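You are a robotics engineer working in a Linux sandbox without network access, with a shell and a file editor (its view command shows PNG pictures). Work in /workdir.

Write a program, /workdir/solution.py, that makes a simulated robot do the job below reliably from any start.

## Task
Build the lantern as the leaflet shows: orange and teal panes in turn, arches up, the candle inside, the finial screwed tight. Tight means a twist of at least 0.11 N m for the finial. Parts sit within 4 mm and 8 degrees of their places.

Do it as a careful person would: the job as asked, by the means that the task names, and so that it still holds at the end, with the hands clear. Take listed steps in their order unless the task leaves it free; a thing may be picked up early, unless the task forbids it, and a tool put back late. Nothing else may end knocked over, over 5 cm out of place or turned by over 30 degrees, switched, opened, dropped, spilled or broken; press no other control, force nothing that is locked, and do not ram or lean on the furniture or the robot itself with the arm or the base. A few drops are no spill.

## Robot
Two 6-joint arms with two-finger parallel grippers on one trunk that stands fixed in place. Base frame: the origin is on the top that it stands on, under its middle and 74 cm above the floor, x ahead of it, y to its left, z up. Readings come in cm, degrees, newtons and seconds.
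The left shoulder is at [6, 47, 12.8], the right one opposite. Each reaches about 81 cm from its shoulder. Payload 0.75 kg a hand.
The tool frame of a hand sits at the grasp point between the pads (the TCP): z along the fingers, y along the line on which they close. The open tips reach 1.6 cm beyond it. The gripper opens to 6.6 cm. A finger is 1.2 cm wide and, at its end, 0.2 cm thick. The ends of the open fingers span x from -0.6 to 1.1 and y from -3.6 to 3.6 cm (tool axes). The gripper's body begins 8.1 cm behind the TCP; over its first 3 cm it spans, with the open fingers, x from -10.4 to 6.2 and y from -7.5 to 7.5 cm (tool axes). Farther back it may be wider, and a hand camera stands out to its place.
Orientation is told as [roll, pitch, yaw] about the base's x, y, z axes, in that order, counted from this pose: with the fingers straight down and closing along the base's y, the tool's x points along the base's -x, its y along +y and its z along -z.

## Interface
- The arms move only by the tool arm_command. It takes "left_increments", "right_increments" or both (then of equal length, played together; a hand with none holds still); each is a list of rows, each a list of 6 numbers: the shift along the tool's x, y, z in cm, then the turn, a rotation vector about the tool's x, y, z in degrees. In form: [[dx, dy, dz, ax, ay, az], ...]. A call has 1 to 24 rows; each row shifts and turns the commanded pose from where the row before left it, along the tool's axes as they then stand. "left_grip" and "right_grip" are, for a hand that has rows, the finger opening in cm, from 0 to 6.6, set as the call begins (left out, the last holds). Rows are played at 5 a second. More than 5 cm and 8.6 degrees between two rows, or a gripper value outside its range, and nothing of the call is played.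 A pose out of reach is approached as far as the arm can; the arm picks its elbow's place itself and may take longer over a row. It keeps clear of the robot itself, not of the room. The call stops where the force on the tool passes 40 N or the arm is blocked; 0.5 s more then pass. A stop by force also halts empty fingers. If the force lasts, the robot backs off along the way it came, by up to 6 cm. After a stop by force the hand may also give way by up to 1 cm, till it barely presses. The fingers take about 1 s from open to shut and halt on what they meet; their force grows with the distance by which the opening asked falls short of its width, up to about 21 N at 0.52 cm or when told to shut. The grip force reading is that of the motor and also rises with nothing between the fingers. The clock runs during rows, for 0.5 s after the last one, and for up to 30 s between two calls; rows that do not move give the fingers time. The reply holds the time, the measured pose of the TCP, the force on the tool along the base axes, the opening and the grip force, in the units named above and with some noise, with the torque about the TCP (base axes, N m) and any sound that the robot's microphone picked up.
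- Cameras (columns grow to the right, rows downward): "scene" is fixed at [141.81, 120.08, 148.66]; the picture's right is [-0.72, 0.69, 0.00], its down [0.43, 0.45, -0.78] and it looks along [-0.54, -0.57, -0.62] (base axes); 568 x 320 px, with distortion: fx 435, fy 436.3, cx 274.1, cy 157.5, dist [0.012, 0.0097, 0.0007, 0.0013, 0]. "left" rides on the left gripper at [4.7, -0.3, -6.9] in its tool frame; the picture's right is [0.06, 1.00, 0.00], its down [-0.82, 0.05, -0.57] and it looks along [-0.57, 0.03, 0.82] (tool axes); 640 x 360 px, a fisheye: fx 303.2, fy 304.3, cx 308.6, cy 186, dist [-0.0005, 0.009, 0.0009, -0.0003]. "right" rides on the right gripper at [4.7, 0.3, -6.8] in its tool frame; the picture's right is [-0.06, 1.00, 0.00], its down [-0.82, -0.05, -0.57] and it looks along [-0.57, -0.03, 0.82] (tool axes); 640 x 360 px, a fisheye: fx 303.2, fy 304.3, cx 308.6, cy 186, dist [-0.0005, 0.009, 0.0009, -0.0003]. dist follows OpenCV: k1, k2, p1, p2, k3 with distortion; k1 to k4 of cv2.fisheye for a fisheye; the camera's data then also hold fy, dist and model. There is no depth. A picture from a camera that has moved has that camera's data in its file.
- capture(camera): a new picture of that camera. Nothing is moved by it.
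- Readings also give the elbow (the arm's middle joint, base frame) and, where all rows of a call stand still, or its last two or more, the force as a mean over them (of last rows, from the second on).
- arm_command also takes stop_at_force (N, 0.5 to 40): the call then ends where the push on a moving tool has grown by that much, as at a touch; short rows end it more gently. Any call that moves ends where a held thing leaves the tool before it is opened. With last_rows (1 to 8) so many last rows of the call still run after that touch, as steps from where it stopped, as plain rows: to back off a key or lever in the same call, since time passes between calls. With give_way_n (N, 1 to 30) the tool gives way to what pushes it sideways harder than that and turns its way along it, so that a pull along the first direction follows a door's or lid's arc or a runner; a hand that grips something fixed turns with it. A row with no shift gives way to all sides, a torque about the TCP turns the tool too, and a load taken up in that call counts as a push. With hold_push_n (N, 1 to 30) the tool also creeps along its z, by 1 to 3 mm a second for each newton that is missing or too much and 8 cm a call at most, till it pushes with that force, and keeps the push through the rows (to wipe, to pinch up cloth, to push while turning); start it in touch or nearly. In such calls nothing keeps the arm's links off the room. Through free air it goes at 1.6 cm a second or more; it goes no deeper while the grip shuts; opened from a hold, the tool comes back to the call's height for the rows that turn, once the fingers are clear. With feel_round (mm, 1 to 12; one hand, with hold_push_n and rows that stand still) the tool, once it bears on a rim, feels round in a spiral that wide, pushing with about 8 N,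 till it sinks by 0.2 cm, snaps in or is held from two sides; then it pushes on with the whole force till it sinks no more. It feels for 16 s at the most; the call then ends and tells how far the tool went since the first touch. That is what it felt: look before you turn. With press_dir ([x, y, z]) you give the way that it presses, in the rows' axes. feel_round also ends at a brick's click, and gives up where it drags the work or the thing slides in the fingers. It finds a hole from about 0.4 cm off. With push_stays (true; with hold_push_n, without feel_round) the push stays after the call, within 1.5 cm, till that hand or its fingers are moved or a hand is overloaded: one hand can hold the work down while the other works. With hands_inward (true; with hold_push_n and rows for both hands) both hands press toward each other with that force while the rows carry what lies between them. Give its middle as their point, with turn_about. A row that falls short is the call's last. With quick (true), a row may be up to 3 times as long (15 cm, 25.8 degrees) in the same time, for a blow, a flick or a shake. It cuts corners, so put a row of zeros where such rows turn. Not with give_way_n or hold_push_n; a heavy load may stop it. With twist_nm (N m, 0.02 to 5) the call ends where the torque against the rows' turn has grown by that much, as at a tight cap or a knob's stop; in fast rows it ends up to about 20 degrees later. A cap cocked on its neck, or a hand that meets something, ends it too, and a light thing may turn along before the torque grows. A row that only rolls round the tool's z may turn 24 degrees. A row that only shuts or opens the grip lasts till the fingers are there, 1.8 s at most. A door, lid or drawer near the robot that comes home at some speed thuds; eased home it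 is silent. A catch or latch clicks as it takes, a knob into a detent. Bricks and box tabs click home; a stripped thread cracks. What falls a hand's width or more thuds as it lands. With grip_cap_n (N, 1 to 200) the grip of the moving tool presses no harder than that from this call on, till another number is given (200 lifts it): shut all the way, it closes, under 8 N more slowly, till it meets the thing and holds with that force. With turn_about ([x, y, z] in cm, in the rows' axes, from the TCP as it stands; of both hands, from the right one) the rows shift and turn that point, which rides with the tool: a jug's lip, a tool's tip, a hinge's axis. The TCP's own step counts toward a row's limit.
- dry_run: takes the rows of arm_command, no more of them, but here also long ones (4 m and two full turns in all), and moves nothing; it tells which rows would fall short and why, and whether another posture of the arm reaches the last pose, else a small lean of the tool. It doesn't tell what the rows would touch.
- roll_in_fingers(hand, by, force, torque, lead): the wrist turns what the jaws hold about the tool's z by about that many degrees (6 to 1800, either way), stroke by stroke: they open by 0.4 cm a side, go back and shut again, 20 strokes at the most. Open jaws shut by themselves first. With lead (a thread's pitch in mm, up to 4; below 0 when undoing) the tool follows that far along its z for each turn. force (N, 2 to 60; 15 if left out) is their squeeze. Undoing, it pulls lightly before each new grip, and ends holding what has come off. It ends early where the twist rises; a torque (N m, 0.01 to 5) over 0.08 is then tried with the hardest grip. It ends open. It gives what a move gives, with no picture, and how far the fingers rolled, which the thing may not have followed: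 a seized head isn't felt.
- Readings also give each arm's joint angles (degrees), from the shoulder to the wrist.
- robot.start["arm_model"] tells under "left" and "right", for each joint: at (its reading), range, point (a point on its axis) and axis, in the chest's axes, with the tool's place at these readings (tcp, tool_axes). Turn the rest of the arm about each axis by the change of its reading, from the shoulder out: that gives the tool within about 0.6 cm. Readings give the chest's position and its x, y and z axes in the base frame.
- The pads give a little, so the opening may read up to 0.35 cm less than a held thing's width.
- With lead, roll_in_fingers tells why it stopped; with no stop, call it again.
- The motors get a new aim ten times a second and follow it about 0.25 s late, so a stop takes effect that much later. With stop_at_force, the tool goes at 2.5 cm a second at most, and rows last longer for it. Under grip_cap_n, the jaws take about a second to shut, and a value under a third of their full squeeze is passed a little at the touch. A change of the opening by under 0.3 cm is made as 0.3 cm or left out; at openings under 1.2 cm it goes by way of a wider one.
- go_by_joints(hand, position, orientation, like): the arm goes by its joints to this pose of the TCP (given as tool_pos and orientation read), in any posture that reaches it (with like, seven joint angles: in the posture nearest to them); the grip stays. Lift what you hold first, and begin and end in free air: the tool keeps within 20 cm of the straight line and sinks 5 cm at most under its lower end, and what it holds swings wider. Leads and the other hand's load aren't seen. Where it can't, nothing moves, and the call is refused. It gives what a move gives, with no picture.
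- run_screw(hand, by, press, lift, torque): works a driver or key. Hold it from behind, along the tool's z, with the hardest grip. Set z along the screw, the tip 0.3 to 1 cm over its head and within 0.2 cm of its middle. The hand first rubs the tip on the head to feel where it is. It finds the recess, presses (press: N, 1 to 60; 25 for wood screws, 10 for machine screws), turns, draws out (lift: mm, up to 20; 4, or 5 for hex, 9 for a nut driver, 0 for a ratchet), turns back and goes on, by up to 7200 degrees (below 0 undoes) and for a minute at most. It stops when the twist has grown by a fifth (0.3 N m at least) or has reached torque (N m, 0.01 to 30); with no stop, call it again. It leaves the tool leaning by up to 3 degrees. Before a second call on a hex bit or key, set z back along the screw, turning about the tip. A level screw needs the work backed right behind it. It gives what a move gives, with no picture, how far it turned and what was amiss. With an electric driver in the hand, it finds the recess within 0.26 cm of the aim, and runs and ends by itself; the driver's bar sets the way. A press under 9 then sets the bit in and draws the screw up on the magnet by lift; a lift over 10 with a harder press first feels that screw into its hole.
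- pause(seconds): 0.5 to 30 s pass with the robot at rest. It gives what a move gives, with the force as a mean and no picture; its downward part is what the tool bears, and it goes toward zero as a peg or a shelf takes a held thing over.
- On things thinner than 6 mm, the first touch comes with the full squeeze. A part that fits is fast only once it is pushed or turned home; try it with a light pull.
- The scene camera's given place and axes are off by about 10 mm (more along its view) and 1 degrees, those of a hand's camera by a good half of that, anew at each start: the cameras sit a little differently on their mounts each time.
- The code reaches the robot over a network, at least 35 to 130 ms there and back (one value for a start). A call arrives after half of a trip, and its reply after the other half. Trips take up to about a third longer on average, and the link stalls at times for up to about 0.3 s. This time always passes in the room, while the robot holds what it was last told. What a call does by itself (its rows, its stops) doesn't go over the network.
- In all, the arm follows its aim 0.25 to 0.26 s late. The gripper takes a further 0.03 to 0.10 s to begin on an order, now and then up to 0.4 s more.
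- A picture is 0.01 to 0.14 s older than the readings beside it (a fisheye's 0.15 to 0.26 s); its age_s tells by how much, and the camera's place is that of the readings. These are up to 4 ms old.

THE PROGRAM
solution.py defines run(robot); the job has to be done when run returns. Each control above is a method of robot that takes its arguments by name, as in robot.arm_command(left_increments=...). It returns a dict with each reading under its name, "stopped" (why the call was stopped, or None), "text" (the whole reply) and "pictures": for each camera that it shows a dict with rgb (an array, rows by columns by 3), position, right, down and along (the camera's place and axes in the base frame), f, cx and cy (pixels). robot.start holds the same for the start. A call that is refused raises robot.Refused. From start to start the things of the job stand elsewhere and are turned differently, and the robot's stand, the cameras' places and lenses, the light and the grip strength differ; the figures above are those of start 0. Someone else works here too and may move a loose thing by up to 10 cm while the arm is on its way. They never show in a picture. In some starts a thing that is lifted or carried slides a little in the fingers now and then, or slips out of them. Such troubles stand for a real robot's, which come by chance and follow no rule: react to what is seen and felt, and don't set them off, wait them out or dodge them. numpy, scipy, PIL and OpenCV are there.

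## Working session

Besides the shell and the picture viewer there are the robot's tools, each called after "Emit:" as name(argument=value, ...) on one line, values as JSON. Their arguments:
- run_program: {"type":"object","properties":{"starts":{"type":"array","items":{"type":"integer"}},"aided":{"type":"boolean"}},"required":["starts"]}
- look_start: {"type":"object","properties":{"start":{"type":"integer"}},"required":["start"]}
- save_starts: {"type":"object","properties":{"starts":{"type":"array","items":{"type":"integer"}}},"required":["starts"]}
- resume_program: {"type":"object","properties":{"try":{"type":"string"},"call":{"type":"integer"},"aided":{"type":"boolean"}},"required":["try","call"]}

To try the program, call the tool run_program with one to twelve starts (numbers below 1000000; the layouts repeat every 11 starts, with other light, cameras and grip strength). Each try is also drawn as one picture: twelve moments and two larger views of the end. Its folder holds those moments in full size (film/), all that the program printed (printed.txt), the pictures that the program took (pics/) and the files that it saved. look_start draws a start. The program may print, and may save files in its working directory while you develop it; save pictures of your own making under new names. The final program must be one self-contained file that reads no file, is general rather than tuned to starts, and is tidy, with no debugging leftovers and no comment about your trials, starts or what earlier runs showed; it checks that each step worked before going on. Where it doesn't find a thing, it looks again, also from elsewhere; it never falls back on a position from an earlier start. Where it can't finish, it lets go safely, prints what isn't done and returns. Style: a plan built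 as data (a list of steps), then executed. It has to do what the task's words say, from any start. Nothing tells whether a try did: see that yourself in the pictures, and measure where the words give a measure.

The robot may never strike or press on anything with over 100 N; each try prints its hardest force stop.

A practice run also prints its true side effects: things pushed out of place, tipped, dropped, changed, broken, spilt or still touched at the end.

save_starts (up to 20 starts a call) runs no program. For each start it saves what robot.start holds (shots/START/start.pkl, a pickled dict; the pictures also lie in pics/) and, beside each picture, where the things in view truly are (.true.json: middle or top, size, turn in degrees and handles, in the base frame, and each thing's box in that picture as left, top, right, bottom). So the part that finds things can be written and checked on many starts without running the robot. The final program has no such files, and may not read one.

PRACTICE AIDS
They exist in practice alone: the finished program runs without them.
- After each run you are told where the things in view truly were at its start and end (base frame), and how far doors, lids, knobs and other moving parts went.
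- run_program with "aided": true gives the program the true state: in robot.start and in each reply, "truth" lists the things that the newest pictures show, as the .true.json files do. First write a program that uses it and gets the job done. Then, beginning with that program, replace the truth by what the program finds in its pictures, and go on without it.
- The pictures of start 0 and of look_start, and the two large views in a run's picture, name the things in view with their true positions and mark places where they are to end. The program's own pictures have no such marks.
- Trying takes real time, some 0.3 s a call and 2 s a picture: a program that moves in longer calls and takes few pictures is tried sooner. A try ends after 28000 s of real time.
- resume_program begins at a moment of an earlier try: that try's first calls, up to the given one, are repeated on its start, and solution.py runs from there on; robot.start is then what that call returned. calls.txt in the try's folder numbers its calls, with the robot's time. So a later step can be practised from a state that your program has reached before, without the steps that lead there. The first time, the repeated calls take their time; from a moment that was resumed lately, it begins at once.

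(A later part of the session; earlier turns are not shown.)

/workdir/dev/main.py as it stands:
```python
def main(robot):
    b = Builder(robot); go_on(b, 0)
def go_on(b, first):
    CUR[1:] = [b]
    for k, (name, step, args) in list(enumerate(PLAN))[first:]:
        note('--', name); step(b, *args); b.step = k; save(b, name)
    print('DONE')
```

```bash
cd /workdir && wc -l src/*.py dev/*.py && cat dev/build.sh
```

```text
     5 src/a_dev.py
    95 src/a_geom.py
   249 src/b_arm.py
   120 src/c_shape.py
    73 src/d_parts.py
   151 src/e_view.py
    61 src/f_calib.py
    84 src/g_things.py
   117 src/g_tz_find.py
   422 src/h_builder.py
   221 src/i_steps.py
    24 dev/e1.py
    58 dev/e10.py
    58 dev/e11.py
    33 dev/e12.py
    36 dev/e13.py
    36 dev/e14.py
    35 dev/e15.py
    15 dev/e16.py
    60 dev/e17.py
    32 dev/e18.py
    18 dev/e19.py
    40 dev/e2.py
    10 dev/e20.py
    13 dev/e21.py
     9 dev/e22.py
    45 dev/e3.py
    25 dev/e4.py
    26 dev/e5.py
    17 dev/e6.py
    59 dev/e7.py
    90 dev/e8.py
    10 dev/e9.py
    62 dev/fitbase.py
    45 dev/fitfinger.py
    21 dev/kin_test.py
    75 dev/lib0.py
    72 dev/log.py
     7 dev/main.py
    16 dev/mont.py
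    14 dev/moved.py
    96 dev/off.py
    13 dev/plot.py
    38 dev/sfit.py
    59 dev/sim.py
    19 dev/stats.py
    36 dev/t_find.py
    13 dev/t_tint.py
    81 dev/vis0.py
  3014 total
#!/bin/bash
cd /workdir; cat src/a_geom.py src/a_dev.py src/[b-y]_*.py dev/log.py dev/main.py $1 > solution.py; python -c "import ast;ast.parse(open('solution.py').read())"
```

```bash
cd /workdir && cat src/h_builder.py
```

```text
# ----------------------------------------------------------------------------
# The kinds of parts: how each is held and how deep it goes in
# ----------------------------------------------------------------------------

ANY_YAW = range(0, 360, 15)
ANY_PITCH = (0, 5, -5, 10, -10, 15, -15, 20, -20, 25, 30)


class Kind:
    def __init__(self, name, shape, height, width, depth, grip_height, opening,
                 foot=0.0, pivot=0.0, back=0.0, yaws=ANY_YAW, pitches=ANY_PITCH):
        self.name, self.shape, self.height, self.width, self.depth = name, shape, height, width, depth
        self.grip_height, self.opening, self.pivot, self.back = grip_height, opening, pivot, back
        self.foot, self.yaws, self.pitches = foot, yaws, pitches
        self.hover = height - grip_height + 1.5    # this far above the grasp the fingers are clear

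    def grasp(self, yaw, pitch):
        """The pose of the fingertips in the part's frame."""
        return hand_pose(0, 0, self.grip_height + self.pivot, yaw, pitch) @ shift(self.back, 0, self.pivot)


CANDLE_KIND = Kind("candle", CANDLE, 7.8, 3.62, 1.47, 3.6, 5.6, foot=1.9)
POST_KIND = Kind("post", POST, POST_HEIGHT, 1.67, 1.7, 9.7, 3.4)
PANE_KIND = Kind("pane", PANE, PANE_HEIGHT, 0.18, 11.0, 7.2, 1.4, foot=2.8, pivot=2.6, yaws=(0, 180), pitches=(0, 5, -5, 10, -10, 15, -15, 20, 25))
ROOF_KIND = Kind("roof", ROOF, 8.1, 2.9, 1.0, 5.9, 5.0, foot=6.5, pitches=(0, 5, -5, 10, -10, 15))
FINIAL_KIND = Kind("finial", FINIAL, 3.8, 2.58, 0.8, 0.35, 4.6, back=FINGERTIP[0, 3])


class Load:
    """A part in a hand: its kind, its pose in the hand, and the pose it was taken from."""

    def __init__(self, kind, held, origin):
        self.kind, self.held, self.origin = kind, held, origin


# ----------------------------------------------------------------------------
# The workbench: what stands where, and looking for it
# ----------------------------------------------------------------------------

POST_TOP = SOCKETS[0][2, 3] + POST_HEIGHT
LOOKOUTS = [[(10, 26, 90), (14, 24, 135), (18, 21, 180), (30, 24, 180), (30, 6, 180)],   # x, out to the side, yaw
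            [(22, 24, 90), (8, 20, 150), (25, 28, 50), (20, 20, 0), (24, 10, 120)]]
AROUND_BASE = [(140, 4, 17), (140, 2, 10), (70, 5, 17), (70, 2, 10), (0, 2, 10), (0, 4, 17)]   # yaw, set back, height
FOUND = 0.55                               # the share of its edges that shows a thing is there


class Bench:
    def __init__(self, robot):
        self.robot = robot
        self.arms = [Arm(robot, "left"), Arm(robot, "right")]
        self.base = Thing("base", BASE, 60)
        self.block = Thing("post block", BLOCK, 360, enumerate((POST, seat) for seat in BLOCK_SEATS))
        self.rack = Thing("pane rack", RACK, 180, enumerate((PANE, seat) for seat in RACK_SEATS))
        self.roof = Thing("roof", ROOF, 60)
        self.finial = Thing("finial", FINIAL, 0)
        self.candle = Thing("candle", CANDLE, 0)
        self.loose = [self.rack, self.block, self.roof, self.finial, self.candle]
        self.things = [self.base, *self.loose, Thing("mast", MAST, 0, pose=np.eye(4))]
        self.colours = {}                  # of the panes in the rack
        self.tallest = POST_TOP

    def look(self, arm):
        return View(self.robot.capture(camera=arm.side)["pictures"][arm.side], arm)

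    def solids(self, but=None, key=None, grow=0.0):
        """The solids of everything on the table, but for one thing or one of its parts."""
        return [s for thing in self.things if thing is not but or key is not None
                for s in thing.solids(grow, without=[key] * (thing is but))]

    def other(self, arm):
        return self.arms[arm is self.arms[0]]

    def make_way(self, arm):
        other = self.other(arm)
        if np.linalg.norm((other.pose - self.rest(other))[:3, 3]) > 3:
            self.park(other)

    def clearance(self, arm):
        """The height at which a hand, with what it holds, passes over everything."""
        return self.tallest + 2 + (arm.load.kind.grip_height if arm.load else 0)

    def go(self, arm, T, **options):
        """Take the hand, with what it holds, over everything to a pose."""
        self.make_way(arm)
        arm.travel(T, self.clearance(arm), **options)

    @staticmethod
    def rest(arm):
        return hand_pose(27, -30 * arm.sign, 26, -10 * arm.sign)

    def park(self, arm):
        arm.travel(self.rest(arm), self.clearance(arm))

    def arm_for(self, thing):
        return self.arms[int(thing.pose[1, 3] < 0)]

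    def look_round(self, arm, lookouts):
        views = []
        for x, y, yaw in lookouts:
            self.go(arm, hand_pose(x, -arm.sign * y, 27, arm.sign * yaw, 15), still=1)
            views.append(self.look(arm))
        return views

    def locate(self, thing, views):
        """Search some views for a thing; tells whether it was found."""
        results = []
        for arm in self.arms:
            own = [view for view in views if view.arm is arm]
            sides = sorted((-46 * arm.sign, (14 if thing is self.base else 3) * arm.sign))
            if own:
                results.append(find(thing, own, (-8, sides[0]), (40, sides[1]), self.solids(thing)))
        share, fits = max(results, key=lambda result: result[0])
        if share > FOUND:
            thing.pose = level(max((fit for _, fit in fits), key=lambda fit: fit.count).pose)
        note("  locate", thing.name, round(share, 2), None if thing.pose is None else thing.pose[:2, 3])
        return share > FOUND

    def seek(self, thing, rounds=LOOKOUTS):
        """Look for a thing from more and more places till it is found."""
        arms = self.arms if thing.pose is None or thing.pose[1, 3] > 0 else self.arms[::-1]
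        for lookouts in rounds:
            for arm in arms:
                if not (arm.load and arm.load.kind is ROOF_KIND) and self.locate(thing, self.look_round(arm, lookouts)):
                    return
        raise Trouble("the %s is not to be seen" % thing.name)

    def sight(self, view, thing, blockers=(), yaw=4):
        """Set a thing's pose by a near view; tells whether it is still about where it was."""
        blockers = self.solids(thing, grow=0.1) + list(blockers)
        sigma = [1, 1, 0.5, 0.7, 0.7, 3 if thing.symmetry else 0]
        shape = thing.shape()
        fit = fit_pose([view], shape, thing.pose, sigma, blockers, prior=level(thing.pose))
        if fit.share < 0.75 or np.linalg.norm(fit.pose[:3, 3] - thing.pose[:3, 3]) > 0.15:
            offsets = changes((1.8, 0.15), (1.8, 0.15), (0.6, 0.3), yaw=(yaw * bool(thing.symmetry), 2))
            wide = search_pose([view], shape, level(thing.pose), offsets, sigma, blockers)
            fit = max(fit, wide, key=Fit.merit)
        note("  sight", thing.name, round(fit.share, 2), fit.count, to_vector(inverse(thing.pose) @ fit.pose))
        if fit.share > FOUND and fit.count > 25:
            thing.pose = fit.pose
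        return fit.share > FOUND and fit.count > 25

    def circle_base(self, arm, sightings):
        """Look at the base from all round, for the calibration."""
        for yaw, back, height in AROUND_BASE:
            for attempt in range(3):
                x, y, _ = self.base.pose[:3, 3] - polar(back, yaw * arm.sign)
                self.go(arm, hand_pose(x, y, height, yaw * arm.sign), still=1)
                view = self.look(arm)
                fit = search_pose([view], BASE, self.base.pose, changes((2.5, 0.25), (2.5, 0.25), (1, 0.5), yaw=(4, 2)),
                                  [2, 2, 2, 4, 4, 4], blur=2.5)
                if fit.share > FOUND:
                    sightings[-1].append((view, fit))
                    break
                self.seek(self.base)
                sightings.append([])

    def survey(self):
        """Calibrate both arms and find everything."""
        views, sightings = [], [[]]
        for arm in sorted(self.arms, key=lambda a: -abs(a.pose[1, 3])):
            self.park(arm)
        for arm in self.arms:
            own = self.look_round(arm, LOOKOUTS[0])
            calibrate_eye(arm, own)
            if not self.locate(self.base, own[-1:]):
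                self.seek(self.base)
            self.circle_base(arm, sightings)
            views += own
        self.base.pose = calibrate_joints(sightings)
        for view in views:
            view.locate()
        for arm in self.arms:
            arm.room = room_beside(arm, [view for view in views if view.arm is arm])
        note("  room", [arm.room for arm in self.arms])
        for thing in [thing for thing in self.loose if not self.locate(thing, views)]:
            self.seek(thing, LOOKOUTS[::-1])
        self.sort_panes([view for view in views if view.arm is self.arm_for(self.rack)])

    def sort_panes(self, views):
        """Tell the three orange panes from the three teal ones."""
        seen = tints(views, self.rack)
        if len(seen) < 5:
            seen.update(tints(self.look_round(self.arm_for(self.rack), LOOKOUTS[1]), self.rack))
        if len(seen) < 5:
            raise Trouble("the colours of the panes are not to be seen")
        middle = (min(seen.values()) + max(seen.values())) / 2
        order = sorted(self.rack.parts, key=lambda key: seen.get(key, middle))
        self.colours = dict(zip(order, ["orange"] * 3 + ["teal"] * 3))


# ----------------------------------------------------------------------------
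# Taking parts and putting them in
# ----------------------------------------------------------------------------

HOVER = 0.8                                # a part is brought at least this high over the mouth of its seat
PADS = shift(z=-0.8)                       # where a part swings in the fingers
SLIDES = changes(x=(0.45, 0.15), z=(2.2, 0.1), pitch=(12, 1)) - [0, 0, 1, 0, 0, 0]
VIEWPOINTS = grid(np.arange(15, 140, 10), [26, 30, 34, 38], [20, 30, 40])   # bearing, distance, elevation
NUDGES = [(0, 0), (0, 0), *polar(0.12, np.arange(0, 360, 120))[:, :2], *polar(0.2, np.arange(60, 360, 120))[:, :2]]


class Hands(Bench):
    def grasps(self, arm, thing, key, kind, seats, pitches):
        """The ways to hold a part both where it is and on one of the seats, the least awkward first."""
        part = thing.pose_of(key)
        points, obstacles = hand_points(kind.opening), Obstacles(self.solids(thing, key))
        near = [other.top() for other in self.things[:-1] if other.pose is not None and other is not self.base
                and np.linalg.norm(other.pose[:2, 3] - part[:2, 3]) < 22]
        rise = np.array([0, 0.5, 1]) * max(max(near, default=0) + 1 - part[2, 3], kind.hover)
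        queue = sorted(((pitch / 8) ** 2, "take", yaw, pitch, 0) for pitch in pitches for yaw in kind.yaws)
        while queue and queue[0][0] < np.inf:
            cost, stage, yaw, pitch, k = heapq.heappop(queue)
            grasp = kind.grasp(yaw, pitch)
            if stage == "take":
                heapq.heappush(queue, (cost + awkwardness(arm, part @ grasp, rise, points, obstacles), "put", yaw, pitch, 0))
            elif stage == "put":
                costs = [awkwardness(arm, self.base.pose @ seat @ grasp, (0, kind.depth + HOVER), points, obstacles)
                         for seat in seats]
                heapq.heappush(queue, (cost + min(costs), "done", yaw, pitch, np.argmin(costs)))
            else:
                note("  grasp", round(cost, 1), pitch, yaw)
                yield grasp, seats[k]

    def best_grasp(self, arm, thing, key, kind, seats, pitches):
        """The best grasp, with its seat, that the robot's own body leaves room for."""
        self.make_way(arm)
        for grasp, seat in self.grasps(arm, thing, key, kind, seats, pitches):
            if arm.gets_to(shift(z=-0.4) @ thing.pose_of(key) @ grasp, self.tallest + 2):
                return grasp, seat
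        return None, None

    def choose_grasp(self, arm, thing, key, kind, seats, pitches=None):
        """A grasp and its seat; the arm leans out further only where nothing else will do."""
        room = arm.room
        for arm.room in np.arange(room, MOST_ROOM + 0.1, 1.5):
            grasp, seat = self.best_grasp(arm, thing, key, kind, seats, pitches or kind.pitches)
            if grasp is not None:
                return grasp, seat
        arm.room = room
        raise Trouble("there is no way to reach the %s" % kind.name)

    def see_part(self, view, thing, key, kind):
        """The pose of a part that stands in a holder."""
        if key is None:
            return thing.pose
        offsets = changes(yaw=(60 * (kind is POST_KIND), 6))
        blockers = self.solids(thing, key, 0.05)
        sigma = [0.03, 0.1, 0.02, 1, 0.1, 2] if kind is PANE_KIND else [0.1, 0.1, 0.05, 1, 1, 4]
        fit = search_pose([view], kind.shape, thing.pose_of(key), offsets, sigma, blockers)
        note("  part", round(fit.share, 2), fit.count, to_vector(inverse(thing.pose_of(key)) @ fit.pose))
        return fit.pose

    def fetch(self, thing, key, kind, seats, pitches=None):
        """Take a part. Gives the arm that holds it and the seat that suits the grasp."""
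        for attempt in range(5):
            arm = self.arm_for(thing)
            grasp, seat = self.choose_grasp(arm, thing, key, kind, seats, pitches)
            above = shift(z=kind.hover)
            self.go(arm, above @ thing.pose_of(key) @ grasp, still=1, grip=kind.opening)
            view = self.look(arm)
            if not self.sight(view, thing):
                self.seek(thing)
                continue
            part = self.see_part(view, thing, key, kind)
            twist = yaw_of(inverse(thing.pose_of(key)) @ part)
            if abs(twist) > 12:
                thing.parts[key] = kind.shape, thing.parts[key][1] @ turn(2, twist)
                continue
            if np.linalg.norm((above @ part @ grasp - arm.pose)[:2, 3]) > 0.3:
                arm.settle(above @ part @ grasp, across=0.15, along=0.6, tries=2)
            arm.move(shift(z=0.6) @ part @ grasp, pace=1.5)
            arm.settle(part @ grasp, across=0.1, tries=3)
            arm.grip(0)
            note("  width", arm.width, to_vector(inverse(part @ grasp) @ arm.pose))
            if abs(arm.width - kind.width) < 0.4:
                slack = to_vector(grasp @ inverse(arm.pose) @ part)
                arm.load = Load(kind, inverse(grasp) @ from_vector(slack * ([1, 0, 1, 0, 1, 0] if kind is PANE_KIND else 1)), part)
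                thing.remove(key)
                return arm, seat
            self.let_go(arm, kind)
        raise Trouble("the %s could not be taken" % kind.name)

    def let_go(self, arm, kind):
        """Open the fingers and rise clear of the part."""
        arm.relax()
        arm.grip(kind.opening)
        arm.load = None
        arm.move(arm.raised(arm.pose, arm.pose[2, 3] + kind.hover), still=1)

    def watch(self, arm, seat):
        """Send the other hand to where it has a good side view of the part over its seat."""
        other, load, hand = self.other(arm), arm.load, self.hovering(arm, seat)
        there_and_back = arm.route(hand, self.clearance(arm)) + arm.route(self.rest(arm), self.tallest + 2, self.carrying(arm, seat, 0))
        way = map(arm.pose_at, there_and_back)
        obstacles = Obstacles(self.solids() + [moved_solids(T, [HAND_HULL], 2.5)[0] for T in way])
        blockers = self.solids() + moved_solids(hand, finger_shape(arm.width).solids)
        part, points = apply(hand @ load.held, load.kind.shape.lines[::5, :3]), hand_points(6.6)
        target = apply(self.base.pose, [*seat[:2, 3] / 2, np.clip(seat[2, 3] + load.kind.depth, 8, 17)])
        ways = []
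        for bearing, distance, elevation in VIEWPOINTS * [-other.sign, 1, 1]:
            direction = polar(np.cos(np.radians(elevation)), bearing, np.sin(np.radians(elevation)))
            eye, T = target + distance * direction, hand_pose(0, 0, 0, bearing + 180, elevation - 55)
            T = shift(*eye - (T @ other.eye)[:3, 3]) @ T
            if awkwardness(other, T, (0,), points, obstacles) < 2.5:
                shown = 1 - hidden(part, eye, blockers).mean()
                ways.append((shown * min(abs(direction @ hand[:3, 1]), 0.7) / distance, T, bearing, distance, elevation))
        for way in sorted(ways, key=lambda way: -way[0]):
            T = way[1]
            if other.gets_to(T, self.clearance(other)):
                other.travel(T, self.clearance(other), still=1, grip=6.6)
                other.watching = self.base.pose
                note("  watch", round(way[0] * 100, 2), np.array(way[2:]), len(ways))
                return
        raise Trouble("there is no side view of the %s" % load.kind.name)

    def side_view(self, arm):
        """A picture by the watching hand, placed so that it shows the lantern where this arm has it."""
        other = self.other(arm)
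        view, shape = self.look(other), self.base.shape()
        blockers, sigma = self.solids(self.base, grow=0.1) + arm.solids(0.2), [1, 1, 0.5, 0.5, 0.5, 2]
        fit = fit_pose([view], shape, other.watching, sigma, blockers, prior=self.base.pose)
        if other.watching is self.base.pose or fit.share < 0.6:
            offsets = changes((1.2, 0.15), (1.2, 0.15), (0.6, 0.15))
            fit = max(fit, search_pose([view], shape, self.base.pose, offsets, sigma, blockers, keep=1), key=Fit.merit)
        note("  anchor", round(fit.share, 2), fit.count, to_vector(inverse(self.base.pose) @ fit.pose))
        other.watching = fit.pose
        view.locate(self.base.pose @ inverse(fit.pose))
        return view

    def see_load(self, arm):
        """Measure the lantern and the part in the hand, which may have slid or swung between the pads."""
        load, own = arm.load, self.look(arm)
        found = load.kind is ROOF_KIND or self.sight(own, self.base, arm.solids(0.15))
        views = [own, self.side_view(arm)]
        pivot = PADS @ turn(1, np.degrees(np.arctan2(load.held[0, 2], load.held[2, 2])))
        shape, T = Shape().add(load.kind.shape, inverse(pivot) @ load.held), arm.pose @ pivot
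        blockers, sigma = self.solids() + own.fingers, [0.3, 0.05, 0.3, 0.5, 2, 1 if load.kind is PANE_KIND else 3]
        near = fit_pose(views, shape, T, sigma, blockers)
        fit = max(near, search_pose(views, shape, T, SLIDES, sigma, blockers), key=lambda f: f.merit() * (1.06 if f is near else 1))
        note("  held", round(fit.share, 2), fit.count, to_vector(inverse(T) @ fit.pose), "near %.2f" % near.share)
        for view in views: vdebug(view, shape, T, fit, blockers)
        if found and fit.share > 0.45:
            load.held = inverse(arm.pose) @ fit.pose @ inverse(pivot) @ load.held
        return found and fit.share > 0.45

    def offset(self, arm, seat):
        """How far the part in the hand is from its seat."""
        return to_vector(inverse(self.base.pose @ seat) @ arm.pose @ arm.load.held)

    def carrying(self, arm, seat, height):
        """The pose of the hand that has its part this high over a seat."""
        return self.base.pose @ seat @ shift(z=height) @ inverse(arm.load.held)

    def hovering(self, arm, seat):
        T = self.carrying(arm, seat, arm.load.kind.depth + HOVER)
        return arm.raised(T, T[2, 3] + 0.6)

    def line_up(self, arm, seat, nudge, first):
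        """Bring the part just over the mouth of its seat, by sight."""
        load, depth = arm.load, arm.load.kind.depth
        for attempt in range(3):
            if first or attempt:
                self.watch(arm, seat)
                arm.travel(self.hovering(arm, seat), self.clearance(arm), still=1)
            if self.see_load(arm):
                break
            self.seek(self.base)
        else:
            raise Trouble("the lantern or the %s is not to be seen" % load.kind.name)
        note("  hover", self.offset(arm, seat))
        arm.settle(self.carrying(arm, seat @ shift(*nudge), depth + 0.35), load.held[:3, 3], 0.055, 0.25, 5)
        note("  settled", self.offset(arm, seat))

    def sink(self, arm, seat, height):
        """Lower the part gently towards a height over its seat; tells whether it got about there."""
        for extra in (0.0, 0.45):
            arm.move(self.carrying(arm, seat, height - extra), pace=0.5 + 0.2 * abs(self.offset(arm, seat)[2] - height), learn=0)
            note("  sink", round(height, 2), self.offset(arm, seat), arm.reply["stopped"] or "")
            if self.offset(arm, seat)[2] < height + 0.25:
                return True
        return False

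    def height_left(self, arm, seat):
        """Look from the side at how high over its seat the highest point of the part's foot is."""
        self.see_load(arm)
        miss = self.offset(arm, seat)
        note("  left", miss)
        return miss[2] + arm.load.kind.foot * np.radians(np.hypot(*miss[3:5]))

    def insert(self, arm, seat):
        """Put the part in the hand into its seat: try the mouth lightly, and go on only if it enters."""
        depth = arm.load.kind.depth
        for count, nudge in enumerate(NUDGES):
            self.line_up(arm, seat, nudge, count == 0)
            aim = seat @ shift(*nudge)
            if self.sink(arm, aim, depth - 0.6) and self.height_left(arm, seat) < depth - 0.2:
                all(self.sink(arm, aim, height) for height in np.linspace(depth - 0.6, 0, int(depth / 3) + 2)[1:])
                if self.height_left(arm, seat) < 0.45 + 0.1 * depth:
                    return
            arm.move(self.hovering(arm, seat), pace=1.2, still=1)
        raise Trouble("the %s does not go into its place" % arm.load.kind.name)

    def check(self, arm, kind, key, seat):
        """Look at a part that was put in, and note it as a part of the lantern."""
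        view = self.side_view(arm)
        self.base.parts[key] = kind.shape, seat
        blockers = self.solids(self.base, key, 0.03) + arm.solids(0.1)
        fit = search_pose([view], kind.shape, self.base.pose @ seat, changes(z=(1.5, 0.1)), [0.1, 0.1, 0.5, 1, 1, 3], blockers)
        miss = to_vector(inverse(self.base.pose @ seat) @ fit.pose)
        note("  check", round(fit.share, 2), fit.count, miss)
        vdebug(view, kind.shape, self.base.pose @ seat, fit, blockers)
        return fit

    def add(self, thing, key, kind, name, seats):
        """Take a part, put it on one of the seats of the lantern and check it."""
        arm, seat = self.fetch(thing, key, kind, seats)
        self.insert(arm, seat)
        self.let_go(arm, kind)
        self.check(arm, kind, name, seat)
        self.park(arm)
```

```bash
cd /workdir && cat src/i_steps.py
```

```text
# ----------------------------------------------------------------------------
# The steps of the leaflet
# ----------------------------------------------------------------------------

ROOF_SEAT = 12.6
FINIAL_SEATS = [upright(0, 0, ROOF_SEAT + COLLAR_TOP, yaw) for yaw in range(0, 360, 30)]
STROKE = 150                               # the last joint turns this far either way
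TIGHT = 0.2                                # N m over the wrist's own friction


class Builder(Hands):
    def base_goal(self):
        """Where the base should stand for each arm to reach its seats; None if it stands well enough."""
        others = Obstacles([s for thing in self.things[1:] for s in thing.solids(without=thing.parts)])
        rim = outline(hexagon(9, 0.5), 2.0, 0.01)[:, :3]
        panes, posts = (self.arm_for(thing).shoulder * [1, 1, 0] for thing in (self.rack, self.block))
        now, moves, turns = self.base.pose, grid(span(6, 0.5), span(12, 0.5), [0.0]), span(24, 3)
        centres, costs = now[:3, 3] * [1, 1, 0] + moves, []
        towards = np.degrees(np.arctan2(*(panes - centres).T[1::-1]))
        for angle in turns:
            yaw = yaw_of(now) + angle
            aslant = np.radians(30 - np.abs(wrap(yaw - towards, 60)))    # the farthest pane; a slant lets the hand lean
            farthest = np.linalg.norm(panes - centres, axis=1) + 5.6 * (np.cos(aslant) - np.sin(aslant))
            gaps = others.gaps((centres[:, None] + apply(turn(2, yaw), rim)).reshape(-1, 3)).reshape(len(moves), -1).min(1)
            costs.append(2 * np.maximum(farthest - 49.7, 0) ** 2 + 9 * np.maximum(17 - centres[:, 0], 0) ** 2
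                         + 2 * np.maximum(np.linalg.norm(posts - centres, axis=1) - 49.7, 0) ** 2
                         + 25 * np.maximum(1.4 - gaps, 0) ** 2 + 0.03 * np.sum(moves ** 2, 1) + 0.4 * np.sqrt(abs(angle)))
        i, j = np.unravel_index(np.argmin(costs), np.shape(costs))
        stay = costs[len(turns) // 2][len(moves) // 2]
        note("  goal", moves[j], turns[i], round(costs[i][j], 1), round(stay, 1))
        return shift(*moves[j]) @ now @ turn(2, turns[i]) if stay > costs[i][j] + 1.5 else None

    def base_handle(self, arm, goal):
        """A grasp on the base, its width, and the move that it makes: the ring slides it, a socket swings it round."""
        now = self.base.pose
        angle = yaw_of(inverse(now) @ goal)
        if abs(angle) < 8:
            return hand_pose(0, 0, 1.3, 60 * arm.sign - yaw_of(now)), 4.74, inverse(now) @ goal
        points, obstacles, ways = hand_points(4.2), Obstacles(self.solids(self.base)), []
        for k, yaw in grid(np.arange(6), [-90, 90]):
            grasp, pivot = turn(2, 60 * k) @ hand_pose(SOCKET_RADIUS, 0, 1.3, yaw), turn(2, 60 * k) @ shift(-4.9)
            move = pivot @ turn(2, angle) @ inverse(pivot)
            cost = sum(awkwardness(arm, T @ grasp, (0, 7), points, obstacles) for T in (now, now @ move))
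            ways.append((cost + 3 * np.linalg.norm((now @ move - goal)[:2, 3]), grasp, 2.16, move))
        return min(ways, key=lambda way: way[0])[1:]

    def set_base(self):
        """Slide the base to where both arms reach it."""
        for attempt in range(5):
            goal = self.base_goal()
            if goal is None:
                return
            arm = self.arm_for(self.base)
            grasp, width, move = self.base_handle(arm, goal)
            self.go(arm, shift(z=7) @ self.base.pose @ grasp, still=1, grip=width + 1.5)
            if not self.sight(self.look(arm), self.base):
                self.seek(self.base)
                continue
            arm.settle(shift(z=2) @ self.base.pose @ grasp, across=0.15, along=0.5, tries=2)
            arm.settle(self.base.pose @ grasp, across=0.25, along=0.3, tries=2)
            note("  base grip", arm.grip(0))
            if abs(arm.width - width) < 0.4:
                grasp = inverse(self.base.pose) @ arm.pose
                target = self.base.pose @ move @ grasp
                for push in range(3):
                    arm.move(target, pace=1.0)
                    if np.linalg.norm((target - arm.pose)[:2, 3]) < 0.4:
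                        break
                arm.relax()
                self.base.pose = level(arm.pose @ inverse(grasp))
                note("  slid", push, to_vector(inverse(target) @ arm.pose))
            arm.grip(width + 1.5)
            arm.move(shift(z=7) @ arm.pose, still=1)
            if not self.sight(self.look(arm), self.base, yaw=12):
                self.seek(self.base)

    def add_candle(self):
        self.add(self.candle, None, CANDLE_KIND, "candle", [upright(0, 0, 0.8, yaw) for yaw in range(0, 360, 30)])

    def add_post(self):
        """The next post goes into the free socket farthest from the arm, so that none is in the way later."""
        shoulder = self.arm_for(self.block).shoulder
        socket = max((k for k in range(6) if ("post", k) not in self.base.parts),
                     key=lambda k: np.linalg.norm((self.base.pose @ SOCKETS[k])[:3, 3] - shoulder))
        key = max(self.block.parts, key=lambda k: np.linalg.norm(self.block.pose_of(k)[:3, 3] - shoulder))
        self.add(self.block, key, POST_KIND, ("post", socket), [SOCKETS[socket] @ turn(2, 120 * k) for k in range(3)])

    def add_pane(self, colour):
        """Orange panes go into the even slots, teal ones into the odd."""
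        slot = next(k for k in range(colour == "teal", 6, 2) if ("pane", k) not in self.base.parts)
        key = min((k for k in self.rack.parts if self.colours[k] == colour), key=lambda k: abs(self.rack.pose_of(k)[1, 3]))
        self.add(self.rack, key, PANE_KIND, ("pane", slot), [SLOTS[slot], SLOTS[slot] @ turn(2, 180)])

    def add_roof(self):
        """The roof hides the lantern from the hand that holds it, so the empty hand looks first."""
        seats = [upright(0, 0, ROOF_SEAT, 60 * k) for k in range(6)]
        for attempt in range(3):
            arm = self.arm_for(self.roof)
            grasp, seat = self.choose_grasp(arm, self.roof, None, ROOF_KIND, seats)
            self.go(arm, self.base.pose @ seat @ shift(z=ROOF_KIND.depth + HOVER + 0.3) @ grasp, still=1, grip=ROOF_KIND.opening)
            if self.sight(self.look(arm), self.base):
                break
            self.seek(self.base)
        self.add(self.roof, None, ROOF_KIND, "roof", seats)
        self.tallest = ROOF_SEAT + ROOF_KIND.height

    def bring_finial_near(self):
        """Where the hand can only take the finial aslant, set it down where it can take it from straight above."""
        arm = self.arm_for(self.finial)
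        if self.best_grasp(arm, self.finial, None, FINIAL_KIND, FINIAL_SEATS, [0])[0] is not None:
            return
        spots = grid(np.arange(2, 31), -arm.sign * np.arange(12, 42), [1.0])
        spots = spots[np.hypot(*(spots - arm.shoulder)[:, :2].T) > 27]
        room = np.minimum(Obstacles(self.solids(self.finial)).gaps(spots), 6)
        spot = spots[np.argmax(room + 0.4 * np.minimum(np.linalg.norm(spots - self.base.pose[:3, 3], axis=1), 23))]
        places = [inverse(self.base.pose) @ upright(*spot[:2], 0, yaw) for yaw in range(0, 360, 30)]
        arm, place = self.fetch(self.finial, None, FINIAL_KIND, places)
        self.go(arm, self.carrying(arm, place, 2))
        self.sink(arm, place, 0.5)
        self.sink(arm, place, -0.1)
        self.finial.pose = level(arm.pose @ arm.load.held)
        self.let_go(arm, FINIAL_KIND)

    def wound_back(self, arm, height, held):
        """The pose of the hand over the stud with its last joint at the start of a stroke."""
        poses = [self.base.pose @ FINIAL_SEATS[0] @ upright(0, 0, height, yaw) @ inverse(held) for yaw in range(0, 360, 4)]
        angles = [np.inf if q is None else arm.sign * q[5] for q in map(arm.joints_for, poses)]
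        return poses[np.argmin(np.abs(np.array(angles) + STROKE))]

    def add_finial(self):
        self.bring_finial_near()
        arm, _ = self.fetch(self.finial, None, FINIAL_KIND, FINIAL_SEATS, [0])
        seat = inverse(self.base.pose) @ self.wound_back(arm, 0, arm.load.held) @ arm.load.held
        for count, nudge in enumerate(NUDGES):
            self.line_up(arm, seat, nudge, count == 0)
            self.sink(arm, seat @ shift(*nudge), 0.5)
            self.see_load(arm)
            miss = self.offset(arm, seat)
            note("  on stud", miss)
            if np.hypot(*miss[:2]) < 0.15 and miss[2] < 0.85 and np.hypot(*miss[3:5]) < 3.5:
                break
            arm.move(self.hovering(arm, seat), pace=1.2, still=1)
        else:
            raise Trouble("the finial does not go onto its stud")
        self.screw(arm)
        self.let_go(arm, FINIAL_KIND)
        self.base.parts["finial"] = FINIAL, seat
        self.tallest = seat[2, 3] + FINIAL_KIND.height
        self.park(arm)

    def stroke(self, arm, idle):
        """One clockwise stroke, in small steps once the twist rises. Tells whether the finial got tight."""
        while arm.angle < STROKE - 1:
            free = arm.spin(min(arm.angle + 75, STROKE), 3.5, twist_nm=0.1)
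            if free and (len(idle) < 4 or arm.twist < np.median(idle) + 0.09):
                idle.append(arm.twist)
                continue
            note("  rises", np.round(idle[-6:], 2), arm.q[5].round(1), arm.twist, arm.reply["stopped"])
            friction = np.median(idle or [0.1])
            for step in range(14):
                if arm.twist > friction + TIGHT:
                    return True
                if step > 5 and arm.twist < friction + 0.06 or arm.angle > STROKE + 12:
                    break
                arm.spin(arm.angle + 0.7)
                note("   ", arm.q[5].round(1), arm.twist)
        return False

    def screw(self, arm):
        """Turn the finial stroke by stroke till it is tight."""
        idle, held = [], inverse(FINIAL_KIND.grasp(0, 0))
        for stroke in range(16):
            if self.stroke(arm, idle):
                note("  tight", stroke, arm.angle.round())
                return
            arm.relax()
            arm.grip(3.8)
            arm.spin(-STROKE)
            miss = arm.settle(self.wound_back(arm, max(0.5 - 0.06 * stroke, 0.15), held), across=0.1, along=0.2, tries=4)
            note("  stroke", stroke, arm.grip(0), miss)
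            if abs(arm.width - FINIAL_KIND.width) > 0.2:
                raise Trouble("the finial has left its stud")
        raise Trouble("the finial does not get tight")

    def straighten_roof(self):
        """Tightening may turn the roof on the posts; turn it back by its collar."""
        arm = self.arm_for(self.base)
        seat = self.base.pose @ self.base.parts["roof"][1]
        top = Shape().add(ROOF).add(FINIAL, shift(z=COLLAR_TOP))
        for attempt in range(4):
            grasp = ROOF_KIND.grasp(60 * arm.sign - yaw_of(seat), 0)
            self.go(arm, arm.raised(seat @ grasp, self.tallest + 1.5), still=1, grip=ROOF_KIND.opening)
            view = self.look(arm)
            roof = search_pose([view], top, seat, changes((0.6, 0.2), (0.6, 0.2), yaw=(28, 2)), [0.5, 0.5, 0.5, 1, 1, 5])
            miss = to_vector(inverse(seat) @ roof.pose)
            note("  roof", round(roof.share, 2), roof.count, miss)
            if abs(miss[5]) < 3:
                return
            goal = shift(*(roof.pose - seat)[:3, 3]) @ seat @ grasp
            arm.move(shift(z=0.8) @ goal, pace=1.5)
            arm.settle(goal, across=0.1, tries=3)
            if abs(arm.grip(0) - ROOF_KIND.width) < 0.2:
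                arm.spin(arm.angle + miss[5] * 1.1, 1.0)
            arm.relax()
            arm.grip(ROOF_KIND.opening)
        raise Trouble("the roof does not sit straight")

    def clear_hands(self):
        for arm in self.arms:
            self.park(arm)


PLAN = [("look round", Builder.survey, ()),
        ("set the base", Builder.set_base, ()),
        ("the candle", Builder.add_candle, ()),
        *[("post %d" % n, Builder.add_post, ()) for n in range(1, 7)],
        *[("%s pane %d" % (colour, n), Builder.add_pane, (colour,)) for colour in ("orange", "teal") for n in (1, 2, 3)],
        ("the roof", Builder.add_roof, ()),
        ("the finial", Builder.add_finial, ()),
        ("straighten the roof", Builder.straighten_roof, ()),
        ("clear the hands", Builder.clear_hands, ())]
```

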